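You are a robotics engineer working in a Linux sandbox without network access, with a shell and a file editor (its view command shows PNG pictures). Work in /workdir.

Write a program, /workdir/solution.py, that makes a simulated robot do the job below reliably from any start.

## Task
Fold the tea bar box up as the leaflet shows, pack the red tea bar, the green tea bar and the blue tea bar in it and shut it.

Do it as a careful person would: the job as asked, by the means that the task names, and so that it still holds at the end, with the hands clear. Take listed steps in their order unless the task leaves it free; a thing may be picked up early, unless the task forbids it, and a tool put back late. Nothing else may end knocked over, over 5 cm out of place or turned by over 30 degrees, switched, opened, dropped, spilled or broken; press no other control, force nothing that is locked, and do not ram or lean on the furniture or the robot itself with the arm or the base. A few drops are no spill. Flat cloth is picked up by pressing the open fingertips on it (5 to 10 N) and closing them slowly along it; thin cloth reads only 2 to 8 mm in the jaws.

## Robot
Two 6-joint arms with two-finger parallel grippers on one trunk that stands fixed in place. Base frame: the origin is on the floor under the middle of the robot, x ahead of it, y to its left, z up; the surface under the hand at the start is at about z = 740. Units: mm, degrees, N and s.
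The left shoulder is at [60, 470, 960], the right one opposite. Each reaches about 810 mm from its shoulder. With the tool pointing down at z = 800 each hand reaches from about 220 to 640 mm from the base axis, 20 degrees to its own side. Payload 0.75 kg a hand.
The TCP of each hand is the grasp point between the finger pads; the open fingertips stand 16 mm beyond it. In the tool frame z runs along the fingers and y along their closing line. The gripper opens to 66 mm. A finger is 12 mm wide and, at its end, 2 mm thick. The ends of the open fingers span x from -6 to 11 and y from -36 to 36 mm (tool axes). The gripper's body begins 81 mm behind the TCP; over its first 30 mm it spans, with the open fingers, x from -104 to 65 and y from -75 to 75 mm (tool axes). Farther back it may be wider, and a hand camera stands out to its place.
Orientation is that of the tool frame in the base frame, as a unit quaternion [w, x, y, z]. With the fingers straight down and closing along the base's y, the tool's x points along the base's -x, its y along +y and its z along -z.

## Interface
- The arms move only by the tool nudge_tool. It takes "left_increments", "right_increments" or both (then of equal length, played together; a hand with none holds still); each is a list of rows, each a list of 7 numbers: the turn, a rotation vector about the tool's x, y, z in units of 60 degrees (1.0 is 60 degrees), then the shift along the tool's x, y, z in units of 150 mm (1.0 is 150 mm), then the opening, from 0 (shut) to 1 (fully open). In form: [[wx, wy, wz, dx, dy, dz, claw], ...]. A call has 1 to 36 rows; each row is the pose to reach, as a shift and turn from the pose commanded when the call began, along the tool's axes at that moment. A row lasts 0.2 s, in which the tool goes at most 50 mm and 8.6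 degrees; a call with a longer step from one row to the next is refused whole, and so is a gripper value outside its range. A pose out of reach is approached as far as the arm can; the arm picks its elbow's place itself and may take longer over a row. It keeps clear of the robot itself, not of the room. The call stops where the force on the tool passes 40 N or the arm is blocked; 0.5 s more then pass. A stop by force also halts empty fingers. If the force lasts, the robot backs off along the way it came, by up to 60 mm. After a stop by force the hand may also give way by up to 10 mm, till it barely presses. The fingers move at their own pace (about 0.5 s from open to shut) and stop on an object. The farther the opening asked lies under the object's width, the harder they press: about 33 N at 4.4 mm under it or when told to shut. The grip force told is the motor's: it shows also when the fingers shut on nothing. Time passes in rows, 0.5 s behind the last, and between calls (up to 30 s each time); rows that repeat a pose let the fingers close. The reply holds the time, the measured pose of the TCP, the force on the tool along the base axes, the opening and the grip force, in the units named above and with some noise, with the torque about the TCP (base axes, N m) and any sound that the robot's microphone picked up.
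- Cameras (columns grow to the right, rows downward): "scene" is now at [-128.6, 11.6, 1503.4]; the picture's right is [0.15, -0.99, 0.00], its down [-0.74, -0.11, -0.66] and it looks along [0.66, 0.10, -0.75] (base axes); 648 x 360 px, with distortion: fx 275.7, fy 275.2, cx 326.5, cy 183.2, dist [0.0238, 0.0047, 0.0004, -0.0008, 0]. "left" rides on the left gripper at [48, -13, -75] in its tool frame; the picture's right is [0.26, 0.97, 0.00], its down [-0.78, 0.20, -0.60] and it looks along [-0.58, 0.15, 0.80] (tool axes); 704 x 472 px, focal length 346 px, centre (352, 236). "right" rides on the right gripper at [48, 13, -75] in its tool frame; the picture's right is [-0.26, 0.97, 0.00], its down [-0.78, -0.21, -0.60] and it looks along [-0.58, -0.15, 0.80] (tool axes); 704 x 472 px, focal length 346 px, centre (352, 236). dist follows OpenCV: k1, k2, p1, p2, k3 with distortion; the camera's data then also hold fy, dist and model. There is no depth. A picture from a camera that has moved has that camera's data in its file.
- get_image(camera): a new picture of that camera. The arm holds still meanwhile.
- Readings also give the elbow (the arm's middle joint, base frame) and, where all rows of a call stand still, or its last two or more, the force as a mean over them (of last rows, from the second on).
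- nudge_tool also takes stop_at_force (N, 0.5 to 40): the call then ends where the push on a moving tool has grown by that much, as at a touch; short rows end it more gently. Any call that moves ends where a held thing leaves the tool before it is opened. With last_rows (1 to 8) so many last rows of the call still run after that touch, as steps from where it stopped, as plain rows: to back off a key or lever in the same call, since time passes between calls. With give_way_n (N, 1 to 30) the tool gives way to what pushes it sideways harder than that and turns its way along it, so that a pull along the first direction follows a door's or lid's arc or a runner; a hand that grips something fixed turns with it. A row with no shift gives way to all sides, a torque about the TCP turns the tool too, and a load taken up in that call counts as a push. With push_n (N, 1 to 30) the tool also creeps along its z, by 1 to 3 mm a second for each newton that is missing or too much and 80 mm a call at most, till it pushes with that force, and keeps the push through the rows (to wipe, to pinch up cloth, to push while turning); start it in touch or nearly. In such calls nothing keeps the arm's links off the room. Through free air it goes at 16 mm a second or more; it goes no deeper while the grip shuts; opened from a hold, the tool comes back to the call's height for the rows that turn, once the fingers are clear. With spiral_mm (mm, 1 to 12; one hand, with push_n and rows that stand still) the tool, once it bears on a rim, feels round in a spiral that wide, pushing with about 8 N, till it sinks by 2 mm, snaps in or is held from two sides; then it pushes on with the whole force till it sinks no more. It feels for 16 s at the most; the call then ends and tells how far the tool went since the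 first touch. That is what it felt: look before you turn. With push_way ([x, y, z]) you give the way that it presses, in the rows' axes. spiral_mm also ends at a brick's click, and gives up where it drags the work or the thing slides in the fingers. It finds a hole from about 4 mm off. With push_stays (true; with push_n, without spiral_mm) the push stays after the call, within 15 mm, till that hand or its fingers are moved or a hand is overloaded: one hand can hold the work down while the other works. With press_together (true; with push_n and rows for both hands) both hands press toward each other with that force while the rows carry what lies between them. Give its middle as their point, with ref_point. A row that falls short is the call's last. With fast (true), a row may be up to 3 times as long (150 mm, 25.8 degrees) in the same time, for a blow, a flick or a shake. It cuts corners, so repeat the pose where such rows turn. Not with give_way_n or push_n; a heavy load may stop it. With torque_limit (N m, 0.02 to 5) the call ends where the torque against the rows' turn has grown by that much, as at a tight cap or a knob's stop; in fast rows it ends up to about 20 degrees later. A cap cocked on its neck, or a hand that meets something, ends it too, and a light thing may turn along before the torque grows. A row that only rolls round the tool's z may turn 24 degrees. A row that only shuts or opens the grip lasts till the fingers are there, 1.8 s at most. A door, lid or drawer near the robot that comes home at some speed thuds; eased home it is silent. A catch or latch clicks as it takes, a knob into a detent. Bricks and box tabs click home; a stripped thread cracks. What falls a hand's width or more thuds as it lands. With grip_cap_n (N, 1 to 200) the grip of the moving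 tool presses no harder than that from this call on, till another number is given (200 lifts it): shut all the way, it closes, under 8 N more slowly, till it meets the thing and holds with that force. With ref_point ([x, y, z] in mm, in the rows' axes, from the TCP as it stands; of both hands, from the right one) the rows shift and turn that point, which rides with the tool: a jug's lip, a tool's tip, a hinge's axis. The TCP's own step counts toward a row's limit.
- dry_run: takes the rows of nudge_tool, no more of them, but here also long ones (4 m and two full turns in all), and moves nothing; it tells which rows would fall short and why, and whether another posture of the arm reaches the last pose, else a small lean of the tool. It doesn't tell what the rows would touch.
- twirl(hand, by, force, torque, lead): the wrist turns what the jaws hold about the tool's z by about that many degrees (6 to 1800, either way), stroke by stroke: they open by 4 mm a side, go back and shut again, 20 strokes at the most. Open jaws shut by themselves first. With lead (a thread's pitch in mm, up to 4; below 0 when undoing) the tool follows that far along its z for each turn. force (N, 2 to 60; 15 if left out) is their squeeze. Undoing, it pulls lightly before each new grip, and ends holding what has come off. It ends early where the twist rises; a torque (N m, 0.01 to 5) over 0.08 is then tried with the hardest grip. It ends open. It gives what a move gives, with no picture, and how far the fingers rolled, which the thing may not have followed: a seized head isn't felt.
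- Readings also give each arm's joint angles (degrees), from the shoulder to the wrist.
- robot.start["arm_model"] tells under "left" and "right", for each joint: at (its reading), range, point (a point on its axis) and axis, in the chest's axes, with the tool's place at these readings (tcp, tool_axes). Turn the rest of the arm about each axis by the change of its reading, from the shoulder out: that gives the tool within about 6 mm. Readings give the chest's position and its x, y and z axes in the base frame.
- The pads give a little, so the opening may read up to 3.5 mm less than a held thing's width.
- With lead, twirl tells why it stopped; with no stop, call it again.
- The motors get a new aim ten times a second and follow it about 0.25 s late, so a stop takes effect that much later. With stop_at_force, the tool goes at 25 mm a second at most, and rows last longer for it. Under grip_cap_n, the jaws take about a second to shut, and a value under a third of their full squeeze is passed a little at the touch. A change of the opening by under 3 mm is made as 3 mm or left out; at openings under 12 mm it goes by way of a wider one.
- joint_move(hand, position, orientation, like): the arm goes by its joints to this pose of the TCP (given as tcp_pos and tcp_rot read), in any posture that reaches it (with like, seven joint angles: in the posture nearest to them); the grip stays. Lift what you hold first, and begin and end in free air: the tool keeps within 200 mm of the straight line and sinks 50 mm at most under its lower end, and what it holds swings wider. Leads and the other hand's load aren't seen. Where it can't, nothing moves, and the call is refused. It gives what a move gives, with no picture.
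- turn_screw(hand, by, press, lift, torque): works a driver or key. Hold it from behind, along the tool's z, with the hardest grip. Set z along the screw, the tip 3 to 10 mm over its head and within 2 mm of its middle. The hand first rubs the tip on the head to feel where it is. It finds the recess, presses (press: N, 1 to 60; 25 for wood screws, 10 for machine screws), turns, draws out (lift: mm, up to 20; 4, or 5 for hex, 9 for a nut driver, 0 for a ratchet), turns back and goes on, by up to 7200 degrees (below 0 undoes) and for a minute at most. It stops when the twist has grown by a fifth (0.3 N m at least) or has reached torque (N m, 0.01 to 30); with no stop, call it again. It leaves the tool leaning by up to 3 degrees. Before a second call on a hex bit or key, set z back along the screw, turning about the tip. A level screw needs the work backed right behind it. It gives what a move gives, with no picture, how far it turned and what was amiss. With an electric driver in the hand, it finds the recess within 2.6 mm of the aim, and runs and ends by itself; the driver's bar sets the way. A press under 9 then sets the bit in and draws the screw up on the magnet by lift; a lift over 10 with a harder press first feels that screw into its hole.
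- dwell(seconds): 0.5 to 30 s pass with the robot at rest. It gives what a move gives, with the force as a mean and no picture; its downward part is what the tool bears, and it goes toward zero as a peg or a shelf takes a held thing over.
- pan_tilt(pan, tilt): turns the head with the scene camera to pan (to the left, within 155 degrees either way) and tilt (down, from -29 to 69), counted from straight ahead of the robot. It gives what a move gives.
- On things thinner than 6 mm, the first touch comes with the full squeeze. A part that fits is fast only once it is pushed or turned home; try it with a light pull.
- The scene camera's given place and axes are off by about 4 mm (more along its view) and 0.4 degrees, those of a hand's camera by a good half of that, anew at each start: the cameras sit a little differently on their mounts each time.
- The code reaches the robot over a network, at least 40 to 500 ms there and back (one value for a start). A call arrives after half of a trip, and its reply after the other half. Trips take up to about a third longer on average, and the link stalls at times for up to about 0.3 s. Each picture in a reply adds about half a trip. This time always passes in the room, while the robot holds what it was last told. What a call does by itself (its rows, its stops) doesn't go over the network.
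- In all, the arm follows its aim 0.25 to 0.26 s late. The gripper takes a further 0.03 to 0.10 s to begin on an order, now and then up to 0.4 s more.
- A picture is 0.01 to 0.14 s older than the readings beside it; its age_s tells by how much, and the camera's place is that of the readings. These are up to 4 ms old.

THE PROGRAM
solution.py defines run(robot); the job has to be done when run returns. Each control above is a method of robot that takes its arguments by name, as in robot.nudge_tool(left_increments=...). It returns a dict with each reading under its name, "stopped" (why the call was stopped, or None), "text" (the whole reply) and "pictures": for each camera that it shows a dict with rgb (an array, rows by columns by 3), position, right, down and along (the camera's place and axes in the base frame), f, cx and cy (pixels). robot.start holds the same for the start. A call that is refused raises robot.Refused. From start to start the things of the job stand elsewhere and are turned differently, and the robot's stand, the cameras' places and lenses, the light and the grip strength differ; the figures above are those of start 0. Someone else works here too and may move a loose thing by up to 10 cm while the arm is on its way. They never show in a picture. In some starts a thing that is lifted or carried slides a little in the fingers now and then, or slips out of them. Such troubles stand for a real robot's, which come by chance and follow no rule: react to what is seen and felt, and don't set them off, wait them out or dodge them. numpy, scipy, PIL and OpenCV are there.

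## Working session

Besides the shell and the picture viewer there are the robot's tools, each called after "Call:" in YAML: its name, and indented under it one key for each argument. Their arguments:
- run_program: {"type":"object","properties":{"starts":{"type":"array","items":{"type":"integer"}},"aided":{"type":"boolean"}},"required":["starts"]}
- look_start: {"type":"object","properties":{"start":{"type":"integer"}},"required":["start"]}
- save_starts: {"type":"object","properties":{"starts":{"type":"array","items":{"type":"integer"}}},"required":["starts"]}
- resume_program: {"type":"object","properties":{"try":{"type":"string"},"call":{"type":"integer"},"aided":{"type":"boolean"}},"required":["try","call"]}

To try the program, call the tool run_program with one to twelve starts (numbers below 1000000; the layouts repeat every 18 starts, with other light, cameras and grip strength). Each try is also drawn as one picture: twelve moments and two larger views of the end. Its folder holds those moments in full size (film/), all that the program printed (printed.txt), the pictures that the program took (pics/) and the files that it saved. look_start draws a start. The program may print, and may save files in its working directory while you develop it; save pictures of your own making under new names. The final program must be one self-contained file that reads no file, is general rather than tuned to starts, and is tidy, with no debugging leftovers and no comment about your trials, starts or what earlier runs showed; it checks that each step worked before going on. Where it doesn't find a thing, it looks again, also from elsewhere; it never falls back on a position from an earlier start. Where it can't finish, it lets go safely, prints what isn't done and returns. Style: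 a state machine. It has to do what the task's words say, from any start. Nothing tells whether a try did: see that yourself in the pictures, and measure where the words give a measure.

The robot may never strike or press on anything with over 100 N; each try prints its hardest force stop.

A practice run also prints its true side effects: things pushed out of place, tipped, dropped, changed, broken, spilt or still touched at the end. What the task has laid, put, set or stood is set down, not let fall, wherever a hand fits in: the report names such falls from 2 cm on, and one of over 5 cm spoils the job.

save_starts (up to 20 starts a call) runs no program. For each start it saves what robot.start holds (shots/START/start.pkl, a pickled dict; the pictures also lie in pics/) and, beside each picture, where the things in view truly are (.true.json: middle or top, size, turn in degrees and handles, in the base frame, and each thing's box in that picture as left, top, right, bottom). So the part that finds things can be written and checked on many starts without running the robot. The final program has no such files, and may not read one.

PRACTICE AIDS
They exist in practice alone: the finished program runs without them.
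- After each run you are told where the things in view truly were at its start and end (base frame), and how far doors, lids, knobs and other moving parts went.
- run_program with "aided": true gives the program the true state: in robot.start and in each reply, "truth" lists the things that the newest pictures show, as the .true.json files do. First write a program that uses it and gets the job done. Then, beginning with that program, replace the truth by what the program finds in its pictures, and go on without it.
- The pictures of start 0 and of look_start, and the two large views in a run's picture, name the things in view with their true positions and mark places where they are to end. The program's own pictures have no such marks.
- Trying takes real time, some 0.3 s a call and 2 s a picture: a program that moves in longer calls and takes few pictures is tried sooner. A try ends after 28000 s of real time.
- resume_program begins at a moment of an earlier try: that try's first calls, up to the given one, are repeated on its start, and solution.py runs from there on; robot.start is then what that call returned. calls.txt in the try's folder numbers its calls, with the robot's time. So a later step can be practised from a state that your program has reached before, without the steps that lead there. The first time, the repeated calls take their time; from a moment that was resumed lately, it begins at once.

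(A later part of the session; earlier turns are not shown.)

```bash
cd /workdir; cat src/d_hands.py; cat dev/mk.sh dev/wrap.py dev/fake2.py
```

```text
# ------------------------------------------------------------------ moves

PLATFORM = vec(165, 850)  # x and z of the front edge of the robot's own platform
BODY = np.array([(x, y, -77) for x in (-32, 27) for y in (-75, 75)]
                + [(-104, y, -95) for y in (-26, 26)] + [(65, y, -66) for y in (-26, 26)], float)
PAD_X, PAD_HALF_WIDTH = 2.5, 6.0


def leaning(closing, x=0.0, y=0.0):
    """Tool orientation with the hand leaning toward +x and +y by those angles."""
    return tool_axes(-vec(sin(x) / cos(x), sin(y) / cos(y), 1), closing)


def fingertip(point, normal, axes, opening=0.0, finger=0):
    """The tool pose in which one fingertip (+1 or -1) or both (0) rest on a plane at a point."""
    middle = vec(PAD_X, finger * (opening / 2 + 1), TIP)
    half = vec(PAD_HALF_WIDTH, 1 if finger else opening / 2 + 2, 0)
    return Pose(point + normal * (abs(normal @ axes) @ half) - axes @ middle, axes)


class Across:
    """Tool poses that close across a crease, given by where a pad's end is, out from the crease and above it."""

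    def __init__(self, frame, closing):
        self.frame = frame
        self.out = frame.R[:, 0]
        self.sense = 1 if self.out @ closing < 0 else -1

    def __call__(self, point, tilt, opening=0.0, outer=False, lean=0.0):
        """A tilt above 0 leans the hand in over the crease, a lean above 0 along it to the robot's left."""
        R = turn(-X * lean * np.sign(self.frame.R[1, 1])) @ tool_axes([sin(tilt), 0, -cos(tilt)], -self.sense * X)
        pad = vec(PAD_X, self.sense * opening / (-2 if outer else 2), TIP)
        return self.frame @ Pose(vec(point[0], 0, point[1] + PAD_HALF_WIDTH * abs(sin(lean))) - R @ pad, R)


class Hands(Mover):
    """The moves that the job's steps are made of."""

    def __init__(self, robot):
        super().__init__(robot)
        self.clutter = np.zeros(PLAN.shape[:2], np.uint8)

    def awkwardness(self, hand, pose):
        """What speaks against a pose; infinite if the arm can't well take it or the hand has no room there."""
        q = self.arms[hand].inverse(pose, Arm.EASY)
        body = pose @ BODY
        gap = np.linalg.norm(np.maximum(body[:, [0, 2]] - PLATFORM, 0), axis=1).min()
        if q is None or q[2] < 30 or q[4] < 14 or abs(q[5]) > 160 or gap < 18 or body[:, 2].min() < TABLE_Z + 22:
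            return np.inf
        cells = (body[None, :, :2] - PLAN[0, 0, :2])[..., ::-1] / PLAN_STEP
        return abs(q[5] - Arm.EASY[5]) / 20 + 2 * max(0, 46 - q[2]) + 10 * sample(self.clutter, cells).sum()

    def route(self, hand, *poses):
        """Rows through free air: the fingertips go straight, and the hand turns as its joints do."""
        arm = self.arms[hand]
        rows, q = [arm.target], arm.aim + arm.offset
        for pose in poses:
            new, tips = arm.inverse(pose, Arm.EASY), (rows[-1] @ (TIP * Z), pose @ (TIP * Z))
            if new is None:
                raise Trouble(f"the {hand} hand can't reach {np.round(pose.p)}")
            count = int(max(np.linalg.norm(tips[1] - tips[0]) / 50, abs(new - q).max() / 15)) + 1
            for t in np.arange(1, count + 1) / count:
                straight = arm.forward(q + (new - q) * t)
                row = straight.shifted(tips[0] + (tips[1] - tips[0]) * t - straight @ (TIP * Z))
                rows.append(straight if arm.inverse(row, q) is None else row)
            rows.append(pose)
            q = new
        return rows[1:]

    def travel(self, hand, *poses, opening=None):
        stop = self.play(hand, self.route(hand, *poses), opening, free=True, fast=True)
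        if stop:
            raise Trouble(f"the {hand} hand was stopped on its way: {stop}")

    def approach(self, hand, pose, opening, back=60 * Z, via=(), within=1.2):
        """Comes to a pose from where `back` points, and trims the hand onto it."""
        above, near = pose.shifted(back), pose.shifted(6 * unit(back))
        rows = self.route(hand, *via, above) + between(above, near, 25, 8) + between(near, pose, 4, 8)
        stop = self.play(hand, rows, opening, free=True, fast=True)
        if stop or np.linalg.norm(self.arms[hand].miss) > 12:
            raise Trouble(f"the {hand} hand met something on its way")
        self.settle(hand, within=within)

    def press(self, hand, pose, force, opening, above=60, via=()):
        """Sets the fingertips down and keeps them pressing."""
        arm = self.arms[hand]
        self.approach(hand, pose.shifted(5 * Z), opening, above * Z, via)
        self.play(hand, [pose.shifted(z * Z) for z in (2.5, 0, -2, -1, 0)],
                  pushes=[-share * force * Z for share in (0, 0, 0, 0.4, 0.8)])
        for _ in range(3):
            missing = force - arm.force[2]
            if abs(arm.miss[2]) > 6:
                raise Trouble(f"the {hand} hand did not touch down where it should")
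            if abs(missing) < 4:
                break
            arm.push = arm.push - np.clip(0.8 * missing, -0.3 * force, 0.5 * force) * Z
            self.go(hand, pose)

    def lift(self, hand, height=75):
        """Stops pressing and takes the fingertips straight up to that height over the table."""
        arm = self.arms[hand]
        arm.push, arm.strain = np.zeros(3), np.zeros(6)
        rise = TABLE_Z + height - (arm.target @ (TIP * Z))[2]
        if rise > 4:
            self.go(hand, arm.target.shifted(2 * Z), arm.target.shifted(rise * Z))

    def insist(self, hand, within, limit):
        """Works against a load till the hand is on its target or the force has reached the limit."""
        arm = self.arms[hand]
        for _ in range(3):
            if np.linalg.norm(arm.miss) < within or np.linalg.norm(arm.force) > limit:
                break
            self.stiffen(hand, limit)
            self.play(hand, [arm.target])

    def follow(self, hand, poses, openings, chunk=3, within=2.5, limit=24):
        """Follows a path against a load, a few poses at a time."""
        openings = np.broadcast_to(openings, len(poses))
        for k in range(0, len(poses), chunk):
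            part = slice(k, k + chunk)
            if "held" in (self.play(hand, poses[part], openings[part]) or ""):
                self.play(hand, poses[part][-1:], openings[part][-1:])
            self.insist(hand, within, limit)
        self.arms[hand].strain = np.zeros(6)

    def slide(self, hand, thing, spots, goal, opening, force):
        """Presses both fingertips on one of the spots of a thing's top and slides the thing to the goal."""
        move = goal - thing.place
        count = int(np.hypot(*move[:2]) / 18 + abs(move[2]) / 5) + 3
        frames = [lying(place) for place in np.linspace(thing.place, goal, count)]
        touches = [(abs(lean) / 2 + 20 * rank, fingertip(spot, Z, turn(Z * yaw) @ leaning(Y, lean), opening))
                   for rank, spot in enumerate(spots) for yaw in range(0, 360, 30)
                   for lean in (-44, -37, -28, -15, 0, 15, 28, 37)]
        costs = [cost + sum(self.awkwardness(hand, frame @ touch) for frame in (frames[0], frames[-1]))
                 for cost, touch in touches]
        if min(costs) == np.inf:
            raise Trouble(f"the {hand} hand can't get at the thing at {np.round(thing.place[:2])}")
        poses = [frame @ touches[np.argmin(costs)][1] for frame in frames]
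        self.press(hand, poses[0], force, opening)
        self.play(hand, poses[1:])
        self.insist(hand, 3, 25)
        thing.place[:] = goal
        self.lift(hand, 90)

    def lever(self, hand, across, length, top, force, tilt, opening, via=()):
        """Pushes a pad against the edge of a flat panel and lifts the panel by that friction up to the angle `top`."""
        arm, out, first, sure = self.arms[hand], across.out, np.degrees(5 / length), 24

        def at(angle, clear=0.0):
            return across(length * heading(angle) + [clear, 2 * sin(-tilt)], tilt, opening, outer=True)

        def rise(low, high, push):
            angles = np.linspace(low, high, int(max((high - low) / 8, np.radians(high - low) * length / 11)) + 2)
            self.play(hand, [at(a) for a in angles],
                      pushes=[-push * cos(a) * out - Z * max(0, force * (sin(a) - 0.38)) for a in angles])

        def caught():
            return arm.miss @ out > -6 or arm.force @ out > force / 2

        for attempt in range(3):
            self.press(hand, at(0, 6), 14, opening, *((12,) if attempt else (60, via)))
            down, push = arm.push, 1.2 * force
            self.play(hand, [at(0, 4), at(0, 2)] + [at(0)] * 5 + [at(first / 2), at(first)],
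                      pushes=[down - share * push * out for share in (0.4, 0.8, 1, 1)]
                      + [share * down - push * out for share in (0.7, 0.45, 0.2, 0, 0)])
            if caught():
                push += 1.2 * np.clip(force - arm.force @ out, -4, 8)
                rise(first, sure, push)
            if caught():
                rise(sure, top, 0.9 * push)
                arm.push = np.zeros(3)
                return [at(top), at(top - 8, 5 + length / 30), at(top - 18, 8 + length / 24)]
            arm.push, force = np.zeros(3), 1.12 * force
            self.play(hand, [at(sure), at(sure, length * (1 - cos(sure)) + 6)])
        raise Trouble("the finger slips off the panel's edge")
#!/bin/sh
# mk.sh [final | RUN_startN CALL] ; env STOP=state
cd /workdir
if [ "$1" = final ]; then cat src/[a-e]_*.py > solution.py; else
(cat src/[a-e]_*.py; echo "STOP='$STOP'"; if [ -n "$1" ]; then python3 -c "import glob;print('STATE=',repr(open(glob.glob('runs/$1*/state$2.pkl')[0],'rb').read()))"; else echo STATE=None; fi; cat dev/wrap.py; [ -n "$EXTRA" ] && cat $EXTRA) > solution.py; fi
python3 -m py_compile solution.py

# ---------------- development wrapper: logging only
import pickle, sys, traceback
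from scipy.optimize import least_squares
np.set_printoptions(precision=1, suppress=True, linewidth=200)
LOG=open('log.txt','w')
def log(*a): print(*a,file=LOG,flush=True)
NM={'left side':'near side','right side':'far side','left front ear':'near front ear','right front ear':'far front ear','left back ear':'near back ear','right back ear':'far back ear','left lid wing':'near wing','right lid wing':'far wing','lid flap':'flap'}
def short(k): return ''.join(w[0] for w in k.split()).upper()+('g' if 'wing' in k else '')
def truth(r): return {NM.get(n,n):t for t in r.get('truth',[]) for n in [t['name'].replace('tea bar box ','')]}
def true_place(T):
    K=[k for k in ('near side','far side','front wall','back wall') if k in T]; b=T['tea bar box']; c=np.array(b['centre'],float)
    A=np.array([(0,0)]+[PANELS[k].hinge for k in K],float); B=np.array([c[:2]]+[T[k]['pivot'][:2] for k in K])
    return least_squares(lambda x:np.r_[((A@turn(Z*x[2])[:2,:2].T+x[:2])-B).ravel(),x[2]-b['yaw']],[c[0],c[1],b['yaw']]).x
def iv(v): return '('+','.join(f'{x:.0f}' if abs(x)>=.5 else '0' for x in v)+')'
RANGE=[[-175.0, 175.0], [-104.0, 70.0], [0.0, 0.0], [2.0, 178.0], [-175.0, 175.0], [-105.0, 126.0], [-175.0, 175.0]]
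class Counted:
    def __init__(s,robot):
        s.r=robot; s.n=0; s.Refused=robot.Refused; s.start=dict(robot.start); s.start.setdefault('arm_model',{h:{'range':RANGE} for h in HANDS}); s.last=s.start; s.scene=s.start
    def __getattr__(s,k):
        def f(**a):
            s.n+=1; s.last=getattr(s.r,k)(**a)
            if a.get('camera')=='scene': s.scene=s.last
            return s.last
        return f
J=[None]; LAST={}; SEEN=[]
def where():
    f=sys._getframe(2); out=[]
    while f:
        n=f.f_code.co_name
        if n not in('play','go','send','w_send','run','w_state','<module>','w_inspect') and f.f_globals is globals(): out.append(n)
        f=f.f_back
    return '/'.join(out[:3][::-1])
def changes(r):
    T=truth(r); s=''
    for k in PANELS:
        if k in T and abs(T[k]['now']-LAST.get(k,0))>=1.5: LAST[k]=T[k]['now']; s+=f" {short(k)}={LAST[k]:.0f}"
    if 'tea bar box' in T:
        b=T['tea bar box']; p=vec(*b['centre'],b['yaw'],b['tilt'] or 0)
        if abs(p-LAST.get('box',0)).max()>=2: LAST['box']=p; s+=' box'+iv(p)
    for t in r.get('truth',[]):
        if t['name']=='tea bar':
            p=vec(*t['centre'],t['yaw'],t['tilt'] or 0)
            if not any(abs(p-o).max()<3 for o in LAST.setdefault('bars',[])): LAST['bars'].append(p); s+=' bar'+iv(p)
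    return s
_send=Mover.send
def w_send(self,steps,**o):
    stop=_send(self,steps,**o); job=J[0]; r=self.reply; s=''
    inv=job.box.pose.inverse() if job.box else Pose()
    for h,a in self.arms.items():
        if h in steps: s+=f" {h[0].upper()}{iv(inv@(a.pose@(TIP*Z)))} e{iv(inv.R@a.miss)} F{iv(inv.R@a.force)} w{a.width:.0f}"
    extra=[l for l in r['text'].split('\n') if any(k in l for k in('sound','short','hear','click','slip'))]
    log(f"{r['time']:.0f} #{self.robot.n} {where()}{s} |{changes(r)}",f'STOP {stop[:90]}' if stop else '',*extra)
    return stop
Mover.send=w_send
def compare(box,tag):
    r=J[0].robot.scene; T=truth(r); s=''
    if 'tea bar box' in T: s+=' err'+str(box.place-true_place(T))
    for k,v in box.angles.items():
        t=T[k]['now'] if k in T else None
        if abs(v)>2 or t and abs(t)>2: s+=f" {short(k)}={v:.0f}"+(f"/{t:.0f}" if t is not None else '')
    log(f"{r['time']:.0f} #{J[0].robot.n} SEE {tag} {box.place}{s}")
_inspect=Eyes.inspect
def w_inspect(self,box,folds=(),hands=()):
    before=(box.place.copy(),dict(box.angles)); n=self.robot.n
    try: views=_inspect(self,box,folds,hands)
    finally: compare(box,where())
    T=truth(self.robot.scene)
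    SEEN.append(dict(n=n,before=before,after=(box.place.copy(),dict(box.angles)),folds=list(folds),truth=self.robot.scene.get('truth'),views=[(name,v.pose.p,v.pose.R,v.focal,v.centre,v.distortion,v.camera.tint) for name,v in zip(('scene',*hands),views)]))
    pickle.dump(SEEN,open('seen.pkl','wb'))
    return views
Eyes.inspect=w_inspect
_cal=Eyes.calibrate
def w_cal(self,box,views):
    try: _cal(self,box,views)
    finally:
        compare(box,'calibrate'); blank=Box(box.place)
        for h,c in self.cameras.items():
            m=[abs(misses([v.trace(blank,5)])) for v in views if v.camera is c]
            log('  CAL',h,c.arm.offset if c.arm else '',c.mount,[(int((x<1.5).sum()),len(x),round(float(np.mean(np.minimum(x,2))),2)) for x in m if len(x)])
Eyes.calibrate=w_cal
_fb=Eyes.find_bar
def w_fb(self,colour,views):
    bar=_fb(self,colour,views); B=[t for t in self.robot.last.get('truth',[]) if t['name']=='tea bar']; s=''
    if bar and B:
        t=min(B,key=lambda t:np.hypot(*(bar.place[:2]-t['centre'][:2]))); e=bar.place-[*t['centre'][:2],t['yaw']]; e[2]=(e[2]+90)%180-90; s='err'+iv(e)
    log(f'  BAR {colour}',bar and iv(bar.place),bar and 'in box '+iv(J[0].box.pose.inverse()@bar.pose.p),s); return bar
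Eyes.find_bar=w_fb
_print=print
def print(*a,**k):
    _print(*a,**k)
    if 'file' not in k: _print('!!',*a,file=LOG,flush=True)
class Stop(Exception): pass
ARM=('lag','way','opening','push','strain','aim','offset')
def wrap_state(name):
    f=getattr(Job,name)
    def w_state(s):
        log(f"{s.robot.last['time']:.0f} #{s.robot.n} STATE {name}")
        if s.box: pickle.dump(dict(state=name,n=s.robot.n,arms={h:({k:getattr(a,k) for k in ARM},a.command.p,a.command.R) for h,a in s.arms.items()},cams={k:(c.mount,c.tint) for k,c in s.eyes.cameras.items()},box=(s.box.place,s.box.angles),clutter=np.packbits(s.hands.clutter),job={k:v for k,v in s.__dict__.items() if k not in('robot','hands','arms','eyes','box')}),open(f'state{s.robot.n}.pkl','wb'))
        if name==STOP: raise Stop
        return f(s)
    setattr(Job,name,w_state)
for _n in('survey','clear_table','place_blank','sides','front_ears','back_ears','front_wall','wings','flap','back_wall','pack','shut'): wrap_state(_n)
def run(robot):
    s=J[0]=Job(Counted(robot)); state='survey'
    if STATE:
        d=pickle.loads(STATE); state=d['state']; s.robot.n=d['n']; s.box=Box(*d['box']); s.__dict__.update(d['job'])
        s.hands.clutter=np.unpackbits(d['clutter'])[:s.hands.clutter.size].reshape(s.hands.clutter.shape)
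        for h,(a,p,R) in d['arms'].items(): s.arms[h].__dict__.update(a,command=Pose(p,R))
        for k,(m,t) in d['cams'].items(): s.eyes.cameras[k].mount,s.eyes.cameras[k].tint=m,t
    try: s.run(state)
    except Stop: pass
    except Exception: log('!! CRASH',traceback.format_exc())
    log(f"{s.robot.last['time']:.0f} #{s.robot.n} END")
"""offline: perfect tracking and sight; reports reach and clearances"""
import pickle,sys,os,json
os.chdir('/tmp')
exec(''.join(open(f'/workdir/src/{f}.py').read() for f in('a_motion','b_things','c_vision','d_hands','e_job')))
src=open('/workdir/dev/exp.py').read(); exec(src[src.index('from scipy.spatial import cKDTree'):src.index('CLEAR={}')])
np.set_printoptions(precision=0,suppress=True)
def panel_points(box,st=7):
    out=[]; P=box.panel_poses()
    for k,p in PANELS.items():
        if k not in G:
            o=np.array(p.outline); g=np.stack(np.meshgrid(np.arange(o[:,0].min(),o[:,0].max()+1,st),np.arange(o[:,1].min(),o[:,1].max()+1,st)),-1).reshape(-1,2)
            g=g[[cv2.pointPolygonTest(o.astype('f4'),(float(a),float(b)),False)>=0 for a,b in g]]
            e=np.concatenate([np.linspace(a,b,int(np.linalg.norm(a-b)/st)+2) for a,b in zip(o,np.roll(o,1,0))]); g=np.r_[g,e]; G[k]=np.c_[g,np.full(len(g),1.5)]
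        out.append(P[k]@G[k])
    return np.concatenate(out)
G={}; W={}; ROWS=[0,0]
LIM=dict(hands=20,table=20,platform=14,box=10,wrist=14,elbow=25,roll=8,leaf=5,tips=3)
def where():
    f=sys._getframe(2); out=[]
    while f:
        if f.f_code.co_name not in('play','go','fsend','run','<module>'): out.append(f.f_code.co_name)
        f=f.f_back
    return '/'.join(out[::-1])
def fsend(self,steps,**o):
    n=max(map(len,steps.values())); w=where(); bp=panel_points(job.box); bp=bp[bp[:,2]>748]; tree=cKDTree(bp) if len(bp) else None
    ROWS[0]+=1; ROWS[1]+=len(next(iter(self.within_limits({h:p+p[-1:]*(n-len(p)) for h,p in steps.items()},o.get('fast')).values())))
    for k in range(1,n):
        cur={h:steps[h][min(k,len(steps[h])-1)] if h in steps else Step(a.aim,0,0,a.opening) for h,a in self.arms.items()}
        P={h:hand_points(a,a.forward(cur[h].q+a.offset),cur[h].opening,cur[h].q+a.offset) for h,a in self.arms.items()}
        B=np.concatenate([P[h][0][P[h][1]:] for h in steps]); F=np.concatenate([P[h][0][:P[h][1]] for h in steps])
        L=B[(abs(B[:,1]-200)<220)&(B[:,2]<1010)]
        v=dict(hands=cKDTree(P['left'][0]).query(P['right'][0],distance_upper_bound=60)[0].min(),table=B[:,2].min()-740,platform=np.hypot(np.maximum(B[:,0]-165,0),np.maximum(B[:,2]-850,0)).min(),
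           box=tree.query(B,distance_upper_bound=60)[0].min() if tree else 99,wrist=min(cur[h].q[4] for h in steps),elbow=min(cur[h].q[2] for h in steps),roll=min(175-abs(cur[h].q[5]) for h in steps),
           leaf=((job.room or 600)+.51*(L[:,2]-740)-L[:,0]).min(initial=99),tips=tree.query(F,distance_upper_bound=60)[0].min() if tree and o.get('fast') else 99)
        for key,x in v.items():
            if x<LIM[key]: W.setdefault(w,{})[key]=min(W.get(w,{}).get(key,99),round(x))
    for h in steps:
        a=self.arms[h]; a.aim,a.way,a.command,a.opening=steps[h][-1]; a.q=a.aim.copy(); a.force=-a.push; a.width=max(a.opening,37.5 if 'take' in w or 'put_in' in w else 0)
    self.clicks=2
def fjump(self,h,pose):
    a=self.arms[h]; a.aim=a.inverse(pose,Arm.EASY); a.q=a.aim.copy(); a.command=pose
Mover.send=fsend; Mover.jump=fjump; Mover.note=lambda s,r:None
def scene():
    v=View(Camera(),S['pictures']['scene']); v.camera.mount[:]=0
    t=v.masks['table']|v.masks['card']|(v.masks['dark']&(painted(v.light.shape,[v.pixels(np.array([[225,-400,740],[720,-400,740],[720,400,740],[225,400,740]]))])>0))
    for b in BARS0: t|=cv2.dilate(v.cover(b),np.ones((9,9)))>0
    for b in [*BARS.values(),job.box]: t&=v.cover(b)==0
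    v.masks['table']=t; return v
Eyes.look=lambda s,n: scene() if n=='scene' else None
Eyes.find_blank=lambda s:(job.box,View(Camera(),S['pictures']['scene']))
Eyes.calibrate=lambda *a:None
Eyes.inspect=lambda s,*a:[scene()]
Eyes.find_bar=lambda s,c,v:BARS[c]
adjust=lambda *a:99
_put=Job.put_in
def put(s,bar):
    _put(s,bar); bar.place[:]=*(s.box.pose@vec(SLOTS[bar.colour],4,0))[:2],90
Job.put_in=put
_slide=Hands.slide
def slide(s,h,t,spots,goal,*a):
    p=t.place.copy(); _slide(s,h,t,spots,goal,*a); N.append(f'{t.colour}{p[:2]}>{goal[:2]}')
    if t.colour!='card':
        for o in BARS.values():
            if o is not t:
                d=min(cKDTree(o.pose@o.shape.points).query(lying(q)@t.shape.points)[0].min() for q in np.linspace(p,goal,20))
                if d<22: N.append(f'(gap {d:.0f})')
Hands.slide=slide
class R:
    Refused=KeyError
    def __getattr__(s,k): return lambda **a:s.start
for n in map(int,sys.argv[2:]):
    S=R.start=pickle.load(open(f'/workdir/shots/{n}/start.pkl','rb')); T=json.load(open(f'/workdir/shots/{n}/pics/000_scene.true.json'))['things']
    B=[t for t in T if t['name']=='tea bar']; BARS={c:Bar(c,[*t['centre'][:2],t['yaw']]) for c,t in zip(SLOTS,B)}; BARS0=[Bar('red',b.place) for b in BARS.values()]
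    job=Job(R()); job.box=Box([*T[0]['centre'][:2],T[0]['yaw']]); W.clear(); N=[]; ROWS[:]=0,0
    if sys.argv[1]!='all': setattr(job,sys.argv[1],lambda:'done')
    print('==',n,end=' '); job.run(); print(' room',job.room,ROWS,*N)
    for k,v in W.items(): print('    ',k,v)
```

```bash
cd /workdir; sed -n 1,290p src/e_job.py
```

```text
# ------------------------------------------------------------------ the job

CLOSING = {"left": -X, "right": X}
PARKED = {"left": Pose([280, 400, 980], leaning(-X)), "right": Pose([290, -350, 970], leaning(X))}
SURVEY_VIEWS = {"left": [(X, 330, 330, 190), (Y, 280, 200, 170), (-X, 300, 150, 170)],
                "right": [(-X, 330, -170, 190), (Y, 300, -50, 170), (X, 330, 0, 170)]}
CLOSE_VIEWS = {"left": [(Y, -60, 230, 90, 30), (-X, 0, 150, 90, 25), (-X, 70, 50, 80, 12), (-X, -70, 30, 80, 0)],
               "right": [(Y, -60, -120, 80, -25), (X, -40, -30, 80, -25), (X, 60, -50, 80, -25), (X, 0, 120, 90, -28)]}
FRONT, BACK = ("front wall", "wall top", "inner wall"), ("back wall", "lid")
SLOTS = {"red": -50.0, "green": 50.0, "blue": 0.0}
WALL_Y, LID_Y = 52.0, -50.0  # where the box is put for the work on its walls and on its lid


def angle_path(keys, step):
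    """Sets of angles through the given ones, evenly spaced by their sum."""
    keys = np.array(keys, float)
    sums = keys.sum(1)
    return [vec(*(np.interp(total, sums, column) for column in keys.T))
            for total in np.linspace(sums[0], sums[-1], int((sums[-1] - sums[0]) / step) + 2)]


class Job:
    """The state machine. A state's method does its step, checks it and names the next state, or raises Trouble."""

    def __init__(self, robot):
        self.robot = robot
        self.hands = Hands(robot)
        self.arms = self.hands.arms
        self.eyes = Eyes(robot, self.hands)
        self.box = None
        self.room = None
        self.holding = None
        self.failures = Counter()

    def run(self, state="survey"):
        while state != "done":
            try:
                state = getattr(self, state)()
            except (Trouble, self.robot.Refused) as trouble:
                print(f"{state}: {trouble}")
                self.failures[state] += 1
                self.let_go()
                if self.failures[state] > 4:
                    print(f"Not done: {state} and what follows.")
                    return
        print("The box is folded, packed and shut.")

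    # ---- states

    def survey(self):
        """Finds the blank and the room on the table, and calibrates the arms on it."""
        for hand in HANDS:
            self.hands.jump(hand, PARKED[hand])
        self.robot.pan_tilt(pan=0, tilt=HEAD_TILT)
        self.box, scene = self.eyes.find_blank()
        views = [scene]
        for hand in HANDS:
            for closing, x, y, height in SURVEY_VIEWS[hand]:
                self.hands.travel(hand, Pose([x, y, TABLE_Z + height], leaning(closing)), opening=FULL_OPENING)
                views.append(self.eyes.look(hand))
            self.park(hand)
        self.eyes.calibrate(self.box, views)
        self.hands.clutter = clutter_in(scene)
        ahead = (self.hands.clutter > 0) & (abs(PLAN[..., 1] - 160) < 220)
        self.room = max(PLAN[ahead][:, 0].min(initial=700), 490)
        return "clear_table"

    def clear_table(self):
        """Slides the bars out of the place where the box is folded."""
        limit = max(535, (self.box.pose @ vec(131.5, -126, 0))[0] + 25)
        for _ in range(8):
            self.park("right")
            view = self.eyes.look("scene")
            bars = [self.find_bar(colour, view) for colour in SLOTS]
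            bars = [bar for bar in bars if bar.corners[:, 1].max() > CLEAR_Y and bar.corners[:, 0].min() < limit]
            if not bars:
                return "place_blank"
            self.slide_bar(view, *bars)
        raise Trouble("bars still lie in the way")

    def place_blank(self):
        """Slides the blank to where both hands reach all of it, and calibrates the arms there."""
        self.eyes.inspect(self.box)
        self.place_for("far side")
        views = []
        for hand in HANDS:
            for closing, x, y, height, lean in CLOSE_VIEWS[hand]:
                self.hands.travel(hand, self.box.pose @ Pose([x, y, height], leaning(closing, 0, lean)),
                                  opening=FULL_OPENING)
                views.append(self.eyes.look(hand))
            self.aside(hand)
        self.eyes.calibrate(self.box, views + [self.eyes.look("scene")])
        return "sides"

    def sides(self):
        for name in ("far side", "near side"):
            if self.box.angles[name] < 80:
                self.hold_for(name, "right", -25, lean=32, opening=62, force=30)
                self.fold_up(name, 40, -X, 45, 159 + 4 * self.failures["sides"], lean=12)
                ears = [name.replace("side", ear) for ear in ("front ear", "back ear")]
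                self.box.angles.update({name: 89, ears[0]: -33, ears[1]: -33})
                self.check_fold(name, 80, "left", ears)
        return "front_ears"

    def front_ears(self):
        for name in ("near front ear", "far front ear"):
            if self.box.angles[name] < 68:
                self.hold_for(name, "left", 100, lean=25, opening=60, force=24)
                self.fold_ear("right", name, 152, 44)
                self.box.angles[name] = 82
                self.check_fold(name, 68, "right")
        return "back_ears"

    def back_ears(self):
        for name in ("far back ear", "near back ear"):
            if self.box.angles[name] < 80:
                self.hold_for(name, "right", -104, lean=8, opening=60, force=24)
                self.fold_ear("left", name, 172, 40)
                self.box.angles[name] = 93
                self.check_fold(name, 80, "left")
        return "front_wall"

    def front_wall(self):
        """Raises the front wall, rolls it over the ears and clicks its tabs into the base."""
        self.hold_for("front wall", "left", 30, lean=38, opening=0, force=24)
        across = Across(self.box.crease("front wall", -47), Y)
        self.raise_front(across)
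        self.roll_front(across)
        self.box.angles.update(zip(FRONT, (90, 85, 95)))
        self.eyes.inspect(self.box, FRONT[:1], ["right"])
        if not self.hands.clicks or self.box.angles["front wall"] < 80:
            raise Trouble("the tabs have not clicked home")
        return "wings"

    def wings(self):
        for name in ("near wing", "far wing"):
            if self.box.angles[name] < 85:
                self.hold_for(name, "right", 144, lean=28, opening=62, force=30)
                self.fold_up(name, 25, -X, 37, 178, lean=14)
                self.box.angles[name] = 98
                self.check_fold(name, 85, "left")
        return "flap"

    def flap(self):
        """Creases the flap only so far that it will spring against the front wall and keep the lid shut."""
        self.hold_for("flap", "right", 144, lean=28, opening=62, force=30)
        self.fold_up("flap", 0, Y, 37, 120, tilts=(-5, -20))
        self.box.angles["flap"] = 52
        self.check_fold("flap", 38, "left")
        return "back_wall"

    def back_wall(self):
        self.hold_for("back wall", "right", -22, lean=12, opening=30, force=26)
        if sum(self.box.angles[name] for name in BACK) < 16:
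            self.lift_lid()
            self.box.angles.update(zip(BACK, (13, 13)))
            self.eyes.inspect(self.box, BACK)
        self.raise_back()
        self.box.angles.update(zip(BACK, (41, 15)))
        self.check_fold("back wall", 30, None, ["lid"])
        return "pack"

    def pack(self):
        self.release()
        self.park("left")
        for colour in SLOTS:
            for _ in range(6):
                self.park("right")
                view = self.eyes.inspect(self.box)[0]
                bar = self.find_bar(colour, view)
                if self.is_packed(bar):
                    break
                if self.grip_for(bar) is None:
                    self.slide_bar(view, bar)
                elif self.take(bar):
                    self.put_in(bar)
            else:
                raise Trouble(f"the {colour} bar is not in the box")
        return "shut"

    def shut(self):
        self.eyes.inspect(self.box, BACK)
        self.tuck_lid()
        self.box.angles.update(zip(BACK + ("flap",), (89, 91, 88)))
        for hand in HANDS:
            self.aside(hand)
        self.hands.note(self.robot.dwell(seconds=3))
        self.eyes.inspect(self.box, BACK)
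        if sum(self.box.angles[name] for name in BACK) < 170:
            raise Trouble("the lid has not stayed shut")
        return "done"

    # ---- getting ready for a step

    def park(self, hand):
        if np.linalg.norm(self.arms[hand].target.p - PARKED[hand].p) > 20:
            self.hands.travel(hand, PARKED[hand], opening=FULL_OPENING)

    def aside(self, hand):
        pose = Pose([0, 290, 170], leaning(-X, 0, 10)) if hand == "left" else Pose([0, -240, 150], leaning(X, 0, -10))
        pose = self.box.pose @ pose
        if np.linalg.norm(self.arms[hand].target.p - pose.p) > 100:
            self.hands.travel(hand, pose)

    def release(self):
        """Lifts the hand that holds the box down."""
        if self.holding:
            self.hands.lift(self.holding[0], 85)
        self.holding = None

    def let_go(self):
        """Gets both hands free and out of the way."""
        try:
            for hand in sorted(HANDS, key=lambda name: self.arms[name].push.any()):
                arm = self.arms[hand]
                arm.push, arm.strain = np.zeros(3), np.zeros(6)
                self.hands.play(hand, [arm.pose] * 2, min(arm.width + 8, FULL_OPENING), grip_cap_n=200)
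                self.hands.lift(hand, 110)
            self.holding = None
            for hand in HANDS:
                self.park(hand)
        except (Trouble, self.robot.Refused) as trouble:
            print(f"While letting go: {trouble}")

    def place_for(self, name):
        """Slides the box to where the hands have room for a panel, between the platform and the leaflet."""
        on_lid = name in ("near wing", "far wing", "flap", "back wall")
        low, high = (354, self.room - 134) if on_lid else (330, self.room - 148) if "far" in name else (368, 999)
        high = min(high, 388, self.room - 120)
        goal = vec(np.clip(378, low + 4, max(low + 4, high - 6)), LID_Y if on_lid else WALL_Y, 0)
        for _ in range(4):
            x, y, yaw = self.box.place
            if low <= x <= max(high, low + 10) and abs(y - goal[1]) < 10 and abs(yaw) < 3:
                return
            self.release()
            self.aside("right")
            spots = [vec(0, 5, CARD)] if self.box.angles["far side"] > 20 else [vec(0, 40, CARD), vec(50, 40, CARD)]
            self.hands.slide("left", self.box, spots, goal, 60, 14)
            self.aside("left")
            self.eyes.inspect(self.box)
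        raise Trouble("the box does not slide to its place")

    def hold_for(self, name, hand, y, lean, opening, force):
        """Places the box for the work on a panel and holds it down with one hand."""
        self.place_for(name)
        if self.holding != (hand, y):
            self.release()
            self.aside(HANDS[hand == "left"])
            touch = fingertip(vec(0, y, CARD), Z, leaning(CLOSING[hand], 0, self.arms[hand].side * lean), opening)
            self.holding, place = (hand, y), self.box.place.copy()
            self.hands.press(hand, self.box.pose @ touch, force, opening, 80)
            self.eyes.inspect(self.box)
            if np.linalg.norm(self.box.place - place) > 10:
                raise Trouble("the box has moved")

    def check_fold(self, name, least, hand, others=()):
        self.eyes.inspect(self.box, [name, *others], [hand] if hand else [])
        if self.box.angles[name] < least:
            raise Trouble(f"the {name} stands at {self.box.angles[name]:.0f} degrees only")

    def detour(self, pose):
        """A way for the left hand to a pose that keeps it clear of the right hand."""
        now = self.arms["left"].target
        if np.linalg.norm(now.p - pose.p) < 100 or now.p[2] > TABLE_Z + 160:
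            return []
        return [blend(now, pose, 0.5).shifted(45 * Y + 40 * Z)]

    # ---- folding

    def fold_up(self, name, y, closing, length, final, tilts=(-6, -6), lean=0.0):
        """With the left hand, levers a panel off the table and bends it to `final`, so that it springs back upright."""
        hands, angle = self.hands, self.box.angles[name]
        across = Across(self.box.crease(name, y * PANELS[name].outward[0]), closing)
        first = angle if angle > 11 else 13

        def edge(a):
            return length * heading(a) + CARD / 2 * (heading(a - 90) + [0, 1])

        def opening(a):
            return np.interp(a, [40, 105], [FULL_OPENING, 22])

        def behind(a, squeeze):
            tilt = np.interp(a, [40, 125], tilts)
            below = np.interp(a, [35, 70], [min(edge(first)[1] - 2, 9), 9])
            point = edge(a) - below * heading(max(a, 86 + tilt)) - squeeze * heading(max(a - 90, 0))
            return across(point, tilt, opening(a), True, np.interp(a, [40, 110], [0, lean]))

        via = self.detour(behind(first, -8))
```

```bash
cd /workdir; sed -n 290,560p src/e_job.py
```

```text
        via = self.detour(behind(first, -8))
        if angle > 11:
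            hands.approach("left", behind(first, -8), opening(first), via=via)
        else:
            back = hands.lever("left", across, length, 38, 19, tilts[0], FULL_OPENING, via)
            hands.play("left", back + [behind(first, -8), behind(first, -6)])
        angles = np.linspace(first, 120, 11)
        hands.play("left", [behind(first, 0)] + [behind(a, np.interp(a, [60, 120], [5, 2])) for a in angles],
                   [opening(first)] * 2 + [opening(a) for a in angles[:-1]])
        if final > 120:
            hands.follow("left", [behind(a, 0) for a in np.linspace(120, final, 7)[1:]], 22, within=1.5, limit=26)
        back = [behind(a, -2) for a in np.linspace(final, max(0.57 * final + 1.5, 95), 5)]
        hands.play("left", back + between(back[-1], back[-1].shifted(60 * Z + 10 * across.out), 20, 8))

    def fold_ear(self, hand, name, final, radius):
        """Sweeps an ear inward with one finger, then squeezes it toward its side between both."""
        panel, height = PANELS[name], 17
        side = PANELS[panel.parent]
        inward, along = -side.outward, panel.outward
        outer, axes = -np.sign(CLOSING[hand] @ inward), leaning(CLOSING[hand], 0, 24 * along[1])
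        hinge = vec(side.hinge[0], panel.hinge[1], height) - inward * height * cos(self.box.angles[panel.parent])

        def behind(a, opening, finger, clear=0.0, r=radius):
            normal = along * sin(a) - inward * cos(a)
            point = hinge + r * (along * cos(a) + inward * sin(a)) + normal * (CARD / 2 + clear)
            return self.box.pose @ fingertip(point, normal, axes, opening, finger), opening

        def astride(a, gap, clear=0.0):
            return behind(a, min(FULL_OPENING, radius * sin(a) + CARD / 2 * (1 - cos(a)) + gap), -outer, clear)

        def play(rows):
            self.hands.play(hand, [pose for pose, _ in rows + rows[-1:]], [opening for _, opening in rows[:1] + rows])

        angle = self.box.angles[name]
        first = np.clip(angle, 0, 30)
        start = behind(first, 50, outer, 10 - 58 * sin(min(angle, 0)))[0]
        self.hands.approach(hand, start, 50, 55 * Z, self.detour(start) if hand == "left" else ())
        play([(pose, 50) for pose in between(start, behind(first, 50, outer)[0], 15, 8)]
             + [behind(a, np.interp(a, [10, 70], [50, 22]), outer) for a in np.linspace(first, 102, 8)[1:]]
             + [behind(102, opening, outer, 0, 34) for opening in (10, 0)])
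        play([behind(84, opening, -outer, 0, 34) for opening in (0, 14, 28, 42, 56)]
             + [astride(a, np.interp(a, [90, 130, final], [13, 4, 0])) for a in np.linspace(96, final, 8)]
             + [astride(final, 0)])
        back = [astride(a, np.interp(a, [110, final], [20, 8]), 3) for a in np.linspace(final, 0.57 * final - 16.5, 6)]
        last, opening = back[-1]
        play(back + [(pose, opening) for pose in between(last, last.shifted(70 * Z), 35, 8)])

    def raise_front(self, across):
        """Levers the front wall off the table by its edge, then gets under it and stands it up."""
        hands, box, tilt = self.hands, self.box, -38
        if sum(box.angles[name] for name in FRONT) < 8:
            hands.play("right", hands.lever("right", across, 96.9, 42, 13, -14, 30))
            box.angles.update(zip(FRONT, (12, 3, 3)))
            self.eyes.inspect(box, FRONT[:1], ["right"])
        first = vec(*(box.angles[name] for name in FRONT))
        if first.sum() < 6:
            raise Trouble("the front wall still lies flat")
        low = min(box.profile(FRONT, first, -168.5)[1] - 3, 20)

        def behind(angles, squeeze):
            total = angles.sum()
            below = np.interp(total, [first.sum(), max(60, first.sum() + 1)], [low, 16])
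            return across(box.profile(FRONT, angles, -168.5) - below * heading(max(total, 115 + tilt))
                          + (2 - squeeze) * heading(max(total - 90, 0)), tilt, np.interp(total, [85, 110], [0, 66]))

        hands.go("right", behind(first, -8), mm=12, opening=0)
        path = angle_path([first, (92, max(first[1], 0) + 7, max(first[2], 0) + 4)], 9)
        hands.play("right", [behind(first, 0)] + [behind(a, np.interp(a.sum(), [40, 80], [5, 2])) for a in path],
                   [0] + [np.interp(a.sum(), [85, 110], [0, 66]) for a in path])
        box.angles.update(zip(FRONT, path[-1]))

    def roll_front(self, across):
        """With the jaws astride the standing front wall, bends its inner part over and down till the tabs click."""
        hands, box, arm = self.hands, self.box, self.arms["right"]

        def astride(angles):
            total = angles.sum()
            point = box.profile(FRONT, angles, -123.4 - np.interp(total, [130, 205], [31, 38]), -1)
            tilt = np.interp(total, [130, 184, 212], [-38, -22, 0])
            opening = min(FULL_OPENING, (CARD / 2 + np.interp(total, [150, 180], [30, 0]) - point[0]) / cos(tilt))
            return across(point, tilt, opening), opening

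        def pinch(opening, height):
            return across((CARD / 2 - opening, height), 2, opening)

        path = angle_path([[box.angles[name] for name in FRONT], (92, 50, 42), (90, 68, 57)], 7)[1:]
        poses, openings = zip(*map(astride, path))
        hands.follow("right", list(poses), openings, chunk=4)
        deep = (39, 20), (37, 14), (34, 9), (32, 6)
        hands.follow("right", [pinch(*key) for key in deep], [key[0] for key in deep], chunk=2, within=1.5, limit=16)
        hands.clicks = 0
        hands.play("right", [pinch(opening, 8) for opening in (29, 26, 23, 20, 17, 14, 10, 10, 10, 10)],
                   (29, 26, 23, 20, 14, 8, 0, 0, 0, 0))
        for force in (10, 16):
            if hands.clicks < 2:
                arm.push = -force * Z
                hands.play("right", [pinch(10, height) for height in (6, 4, 3, 3, 3)], 0, grip_cap_n=7)
        arm.push = np.zeros(3)
        hands.play("right", [pinch(12, 4)] * 3 + [pinch(16, height) for height in (10, 30, 60, 90)], 22, grip_cap_n=200)

    def lift_lid(self):
        """Lifts the lid by a wing and eases it back, which leaves room for a finger under it."""
        hands, box, arm = self.hands, self.box, self.arms["left"]

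        def at(angles):
            axes = box.pose.R @ turn(X * (0.9 * angles.sum() - 25)) @ leaning(-X, 14)
            point = box.panel_poses(dict(zip(BACK, angles)))["lid"] @ vec(-78, 190, 17)
            return Pose(point - axes @ vec(PAD_X, 0, TIP), axes)

        first, top = vec(*(box.angles[name] for name in BACK)), (49.6, 12.4)
        hands.approach("left", at(first), 30)
        hands.play("left", [arm.target] * 4, 0, grip_cap_n=10)
        hands.play("left", [at(a) for a in angle_path([first, top], 7)])
        hands.play("left", [at(a) for a in angle_path([(22, max(first[1], 1)), top], 9)[::-1]])
        away = arm.target.shifted(-60 * arm.target.R[:, 2])
        hands.play("left", [arm.target] * 2 + between(arm.target, away, 30, 8), 30, grip_cap_n=200)

    def behind_lid(self, angles, below, squeeze):
        """The pose in which the shut left hand lies against the lid's outside, that far from its free edge."""
        total, tilt = sum(angles), -45
        point = self.box.profile(BACK, angles, 250.7) - below * heading(max(total, 115 + tilt))
        return Across(self.box.crease("back wall"), Y)(point + (2 - squeeze) * heading(max(total - 90, 0)), tilt)

    def raise_back(self):
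        """Pushes the lid up from below, then slides down its outside to stand the back wall against the ears."""
        hands, arm, out = self.hands, self.arms["left"], self.box.pose.R @ Y
        first = [self.box.angles[name] for name in BACK]
        start = self.behind_lid(first, 20, -10)
        hands.approach("left", start.shifted(60 * out + 30 * Z), 0, 80 * Z, within=5)
        hands.go("left", start, mm=20)
        hands.play("left", [self.behind_lid(a, 20, 2) for a in angle_path([first, (54, 41)], 8)])
        below, wall, lid = np.array([(20, 54, 41), (72, 66, 39), (108, 76, 32), (136, 90, 17)]).T
        poses = [self.behind_lid((np.interp(b, below, wall), np.interp(b, below, lid)), b, 1)
                 for b in np.linspace(20, 136, 9)]
        hands.play("left", poses[:5])
        hands.follow("left", poses[5:], 0, chunk=4)
        hands.go("left", *(arm.target.shifted(y * out + z * Z) for y, z in ((30, 8), (110, 60), (170, 160))), mm=20)

    def tuck_lid(self):
        """The left hand swings the lid over and presses it shut, while the right one guides the flap in."""
        hands, box, left, right = self.hands, self.box, self.arms["left"], self.arms["right"]
        first, out = [box.angles[name] for name in BACK], box.pose.R @ Y

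        def front(y, z):
            return box.pose @ fingertip(vec(0, y, z), -Y, leaning(Y, 0, -50))

        def lid(angle, wall=90):
            return self.behind_lid((wall, angle), 30, 1)

        hands.approach("right", front(-73, 32), 0, 35 * (Z - out))
        start = self.behind_lid(first, 30, -10)
        hands.approach("left", start.shifted(50 * out + 10 * Z), 0, 50 * Z, within=5)
        hands.go("left", start, mm=20)
        hands.play("left", [lid(b, a) for a, b in angle_path([first, (80, first[1] + 8), (90, 45), (90, 67)], 8)])
        hands.go("right", front(-105, 35), front(-105, 80), front(-86, 88), free=True)
        right.push = 3 * out
        hands.go("right", front(-72, 76), front(-62, 66), mm=5)
        hands.go("right", front(-56, 64), mm=3)
        for angle, z in ((72, 56.5), (76, 54), (80, 54)):
            hands.send({"left": left.steps([lid(angle)] * 2, [0] * 2), "right": right.steps([front(-57, z)] * 2, [0] * 2)})
        hands.go("right", front(-52, 54), mm=2)
        right.push = np.zeros(3)
        hands.go("right", front(-100, 58), mm=10)
        for angle in (84, 88, 92):
            hands.go("left", lid(angle), mm=4)
        hands.go("left", left.target.shifted(18 * Z), mm=3)
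        hands.go("left", left.target.shifted(60 * (out + Z)))

    # ---- the bars

    def find_bar(self, colour, view):
        """Finds a bar in a view of the scene or, failing that, from elsewhere."""
        def views():
            yield view
            for closing, x, y in ((Y, 280, -200), (-Y, 400, -200), (-X, 380, -150), (X, 380, -50)):
                self.hands.travel("right", Pose([x, y, TABLE_Z + 220], leaning(closing)), opening=FULL_OPENING)
                yield self.eyes.look("right")

        bar = self.eyes.find_bar(colour, views())
        if bar is None:
            raise Trouble(f"the {colour} bar is not to be seen")
        return bar

    def slide_bar(self, view, *bars):
        """Slides the one of these bars that has the freest way to a place where it can be taken."""
        plans = [free_spot(view, bar, self.arms["right"].points[1]) for bar in bars]
        best = np.argmin([cost for cost, _ in plans])
        try:
            self.hands.slide("right", bars[best], [vec(x, 0, BAR[2]) for x in (0, 24, -24)], plans[best][1], 18, 8)
        except Trouble as trouble:
            print(f"sliding the {bars[best].colour} bar: {trouble}")
            self.hands.lift("right")

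    def is_packed(self, bar):
        x, y, _ = abs(self.box.pose.inverse() @ bar.corners).max(0)
        return x < 80 and y < 62

    def grip_for(self, bar):
        """The easiest pose that grips a bar across its middle, or None."""
        depth = 12 if SLOTS[bar.colour] else 9
        grips = []
        for yaw in (0, 180):
            for lean in (0, 12, -12, 24, -24):
                axes = turn(Z * yaw) @ leaning(Y, lean)
                point = Z * (BAR[2] - depth + 0.5 * PAD_HALF_WIDTH * abs(sin(lean)))
                pose = bar.pose @ Pose(point - axes @ vec(PAD_X, 0, TIP), axes)
                grips.append((self.hands.awkwardness("right", pose) + abs(lean), pose))
        cost, pose = min(grips, key=lambda grip: grip[0])
        return pose if cost < 32 else None

    def take(self, bar):
        """Looks at a bar from close by and grips it; returns whether it is in the jaws."""
        hands, arm, grip = self.hands, self.arms["right"], self.grip_for(bar)
        hands.travel("right", grip.shifted(-75 * grip.R[:, 2]), opening=FULL_OPENING)
        if adjust([(self.eyes.look("right"), bar)], place_unknowns(bar, 10), (14, 8, 4, 3)) < 14:
            return False
        grip = self.grip_for(bar) or grip
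        try:
            hands.approach("right", grip, 58, -30 * grip.R[:, 2])
        except Trouble as trouble:
            print(f"taking the {bar.colour} bar: {trouble}")
        else:
            hands.play("right", [grip] * 2, 0, grip_cap_n=10)
            if abs(arm.width - BAR[1]) < 5:
                return True
        hands.play("right", [grip] * 2, 58, grip_cap_n=200)
        hands.lift("right")
        return False

    def put_in(self, bar):
        """Carries the gripped bar low over the table, lifts it over the front wall and sets it down in its place."""
        hands, arm, x = self.hands, self.arms["right"], SLOTS[bar.colour]
        held, lean = bar.pose.inverse() @ arm.pose, -9 * np.sign(x)
        middle = self.box.pose @ vec(x, 4, CARD + 1 + BAR[1] / 2 * abs(sin(lean)))
        pose = min((Pose(middle, self.box.pose.R @ turn(Y * lean) @ turn(Z * yaw)) @ held for yaw in (90, -90)),
                   key=lambda p: -p.R[:, 1] @ X)
        above = pose.shifted(self.box.pose.R @ turn(Y * lean) @ (55 * Z))
        way = (bar.pose.p - self.box.pose.p) * [1, 1, 0]
        low = 30 if np.linalg.norm(way) > 190 else 60
        via = [arm.target.shifted(low * Z)]
        if low < 60:
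            outside = pose.shifted((self.box.pose.p + 190 * unit(way) - pose.p) * [1, 1, 0])
            via += [outside.shifted(26 * Z), outside.shifted(56 * Z)]
        stop = hands.go("right", via[0], mm=10) or hands.go("right", *via[1:], above, mm=30, free=True)
        if not stop:
            hands.settle("right", within=1.5)
            near = blend(pose, above, 0.1)
            stop = hands.play("right", between(above, near, 15, 8) + between(near, pose, 3, 8))
        if stop:
            print(f"carrying the {bar.colour} bar: {stop}")
        hands.play("right", [arm.target] * 2, min(arm.width + 5.5, 50), grip_cap_n=200)
        if not stop:
            hands.go("right", above)
        hands.lift("right", 90)


def run(robot):
    Job(robot).run()
```

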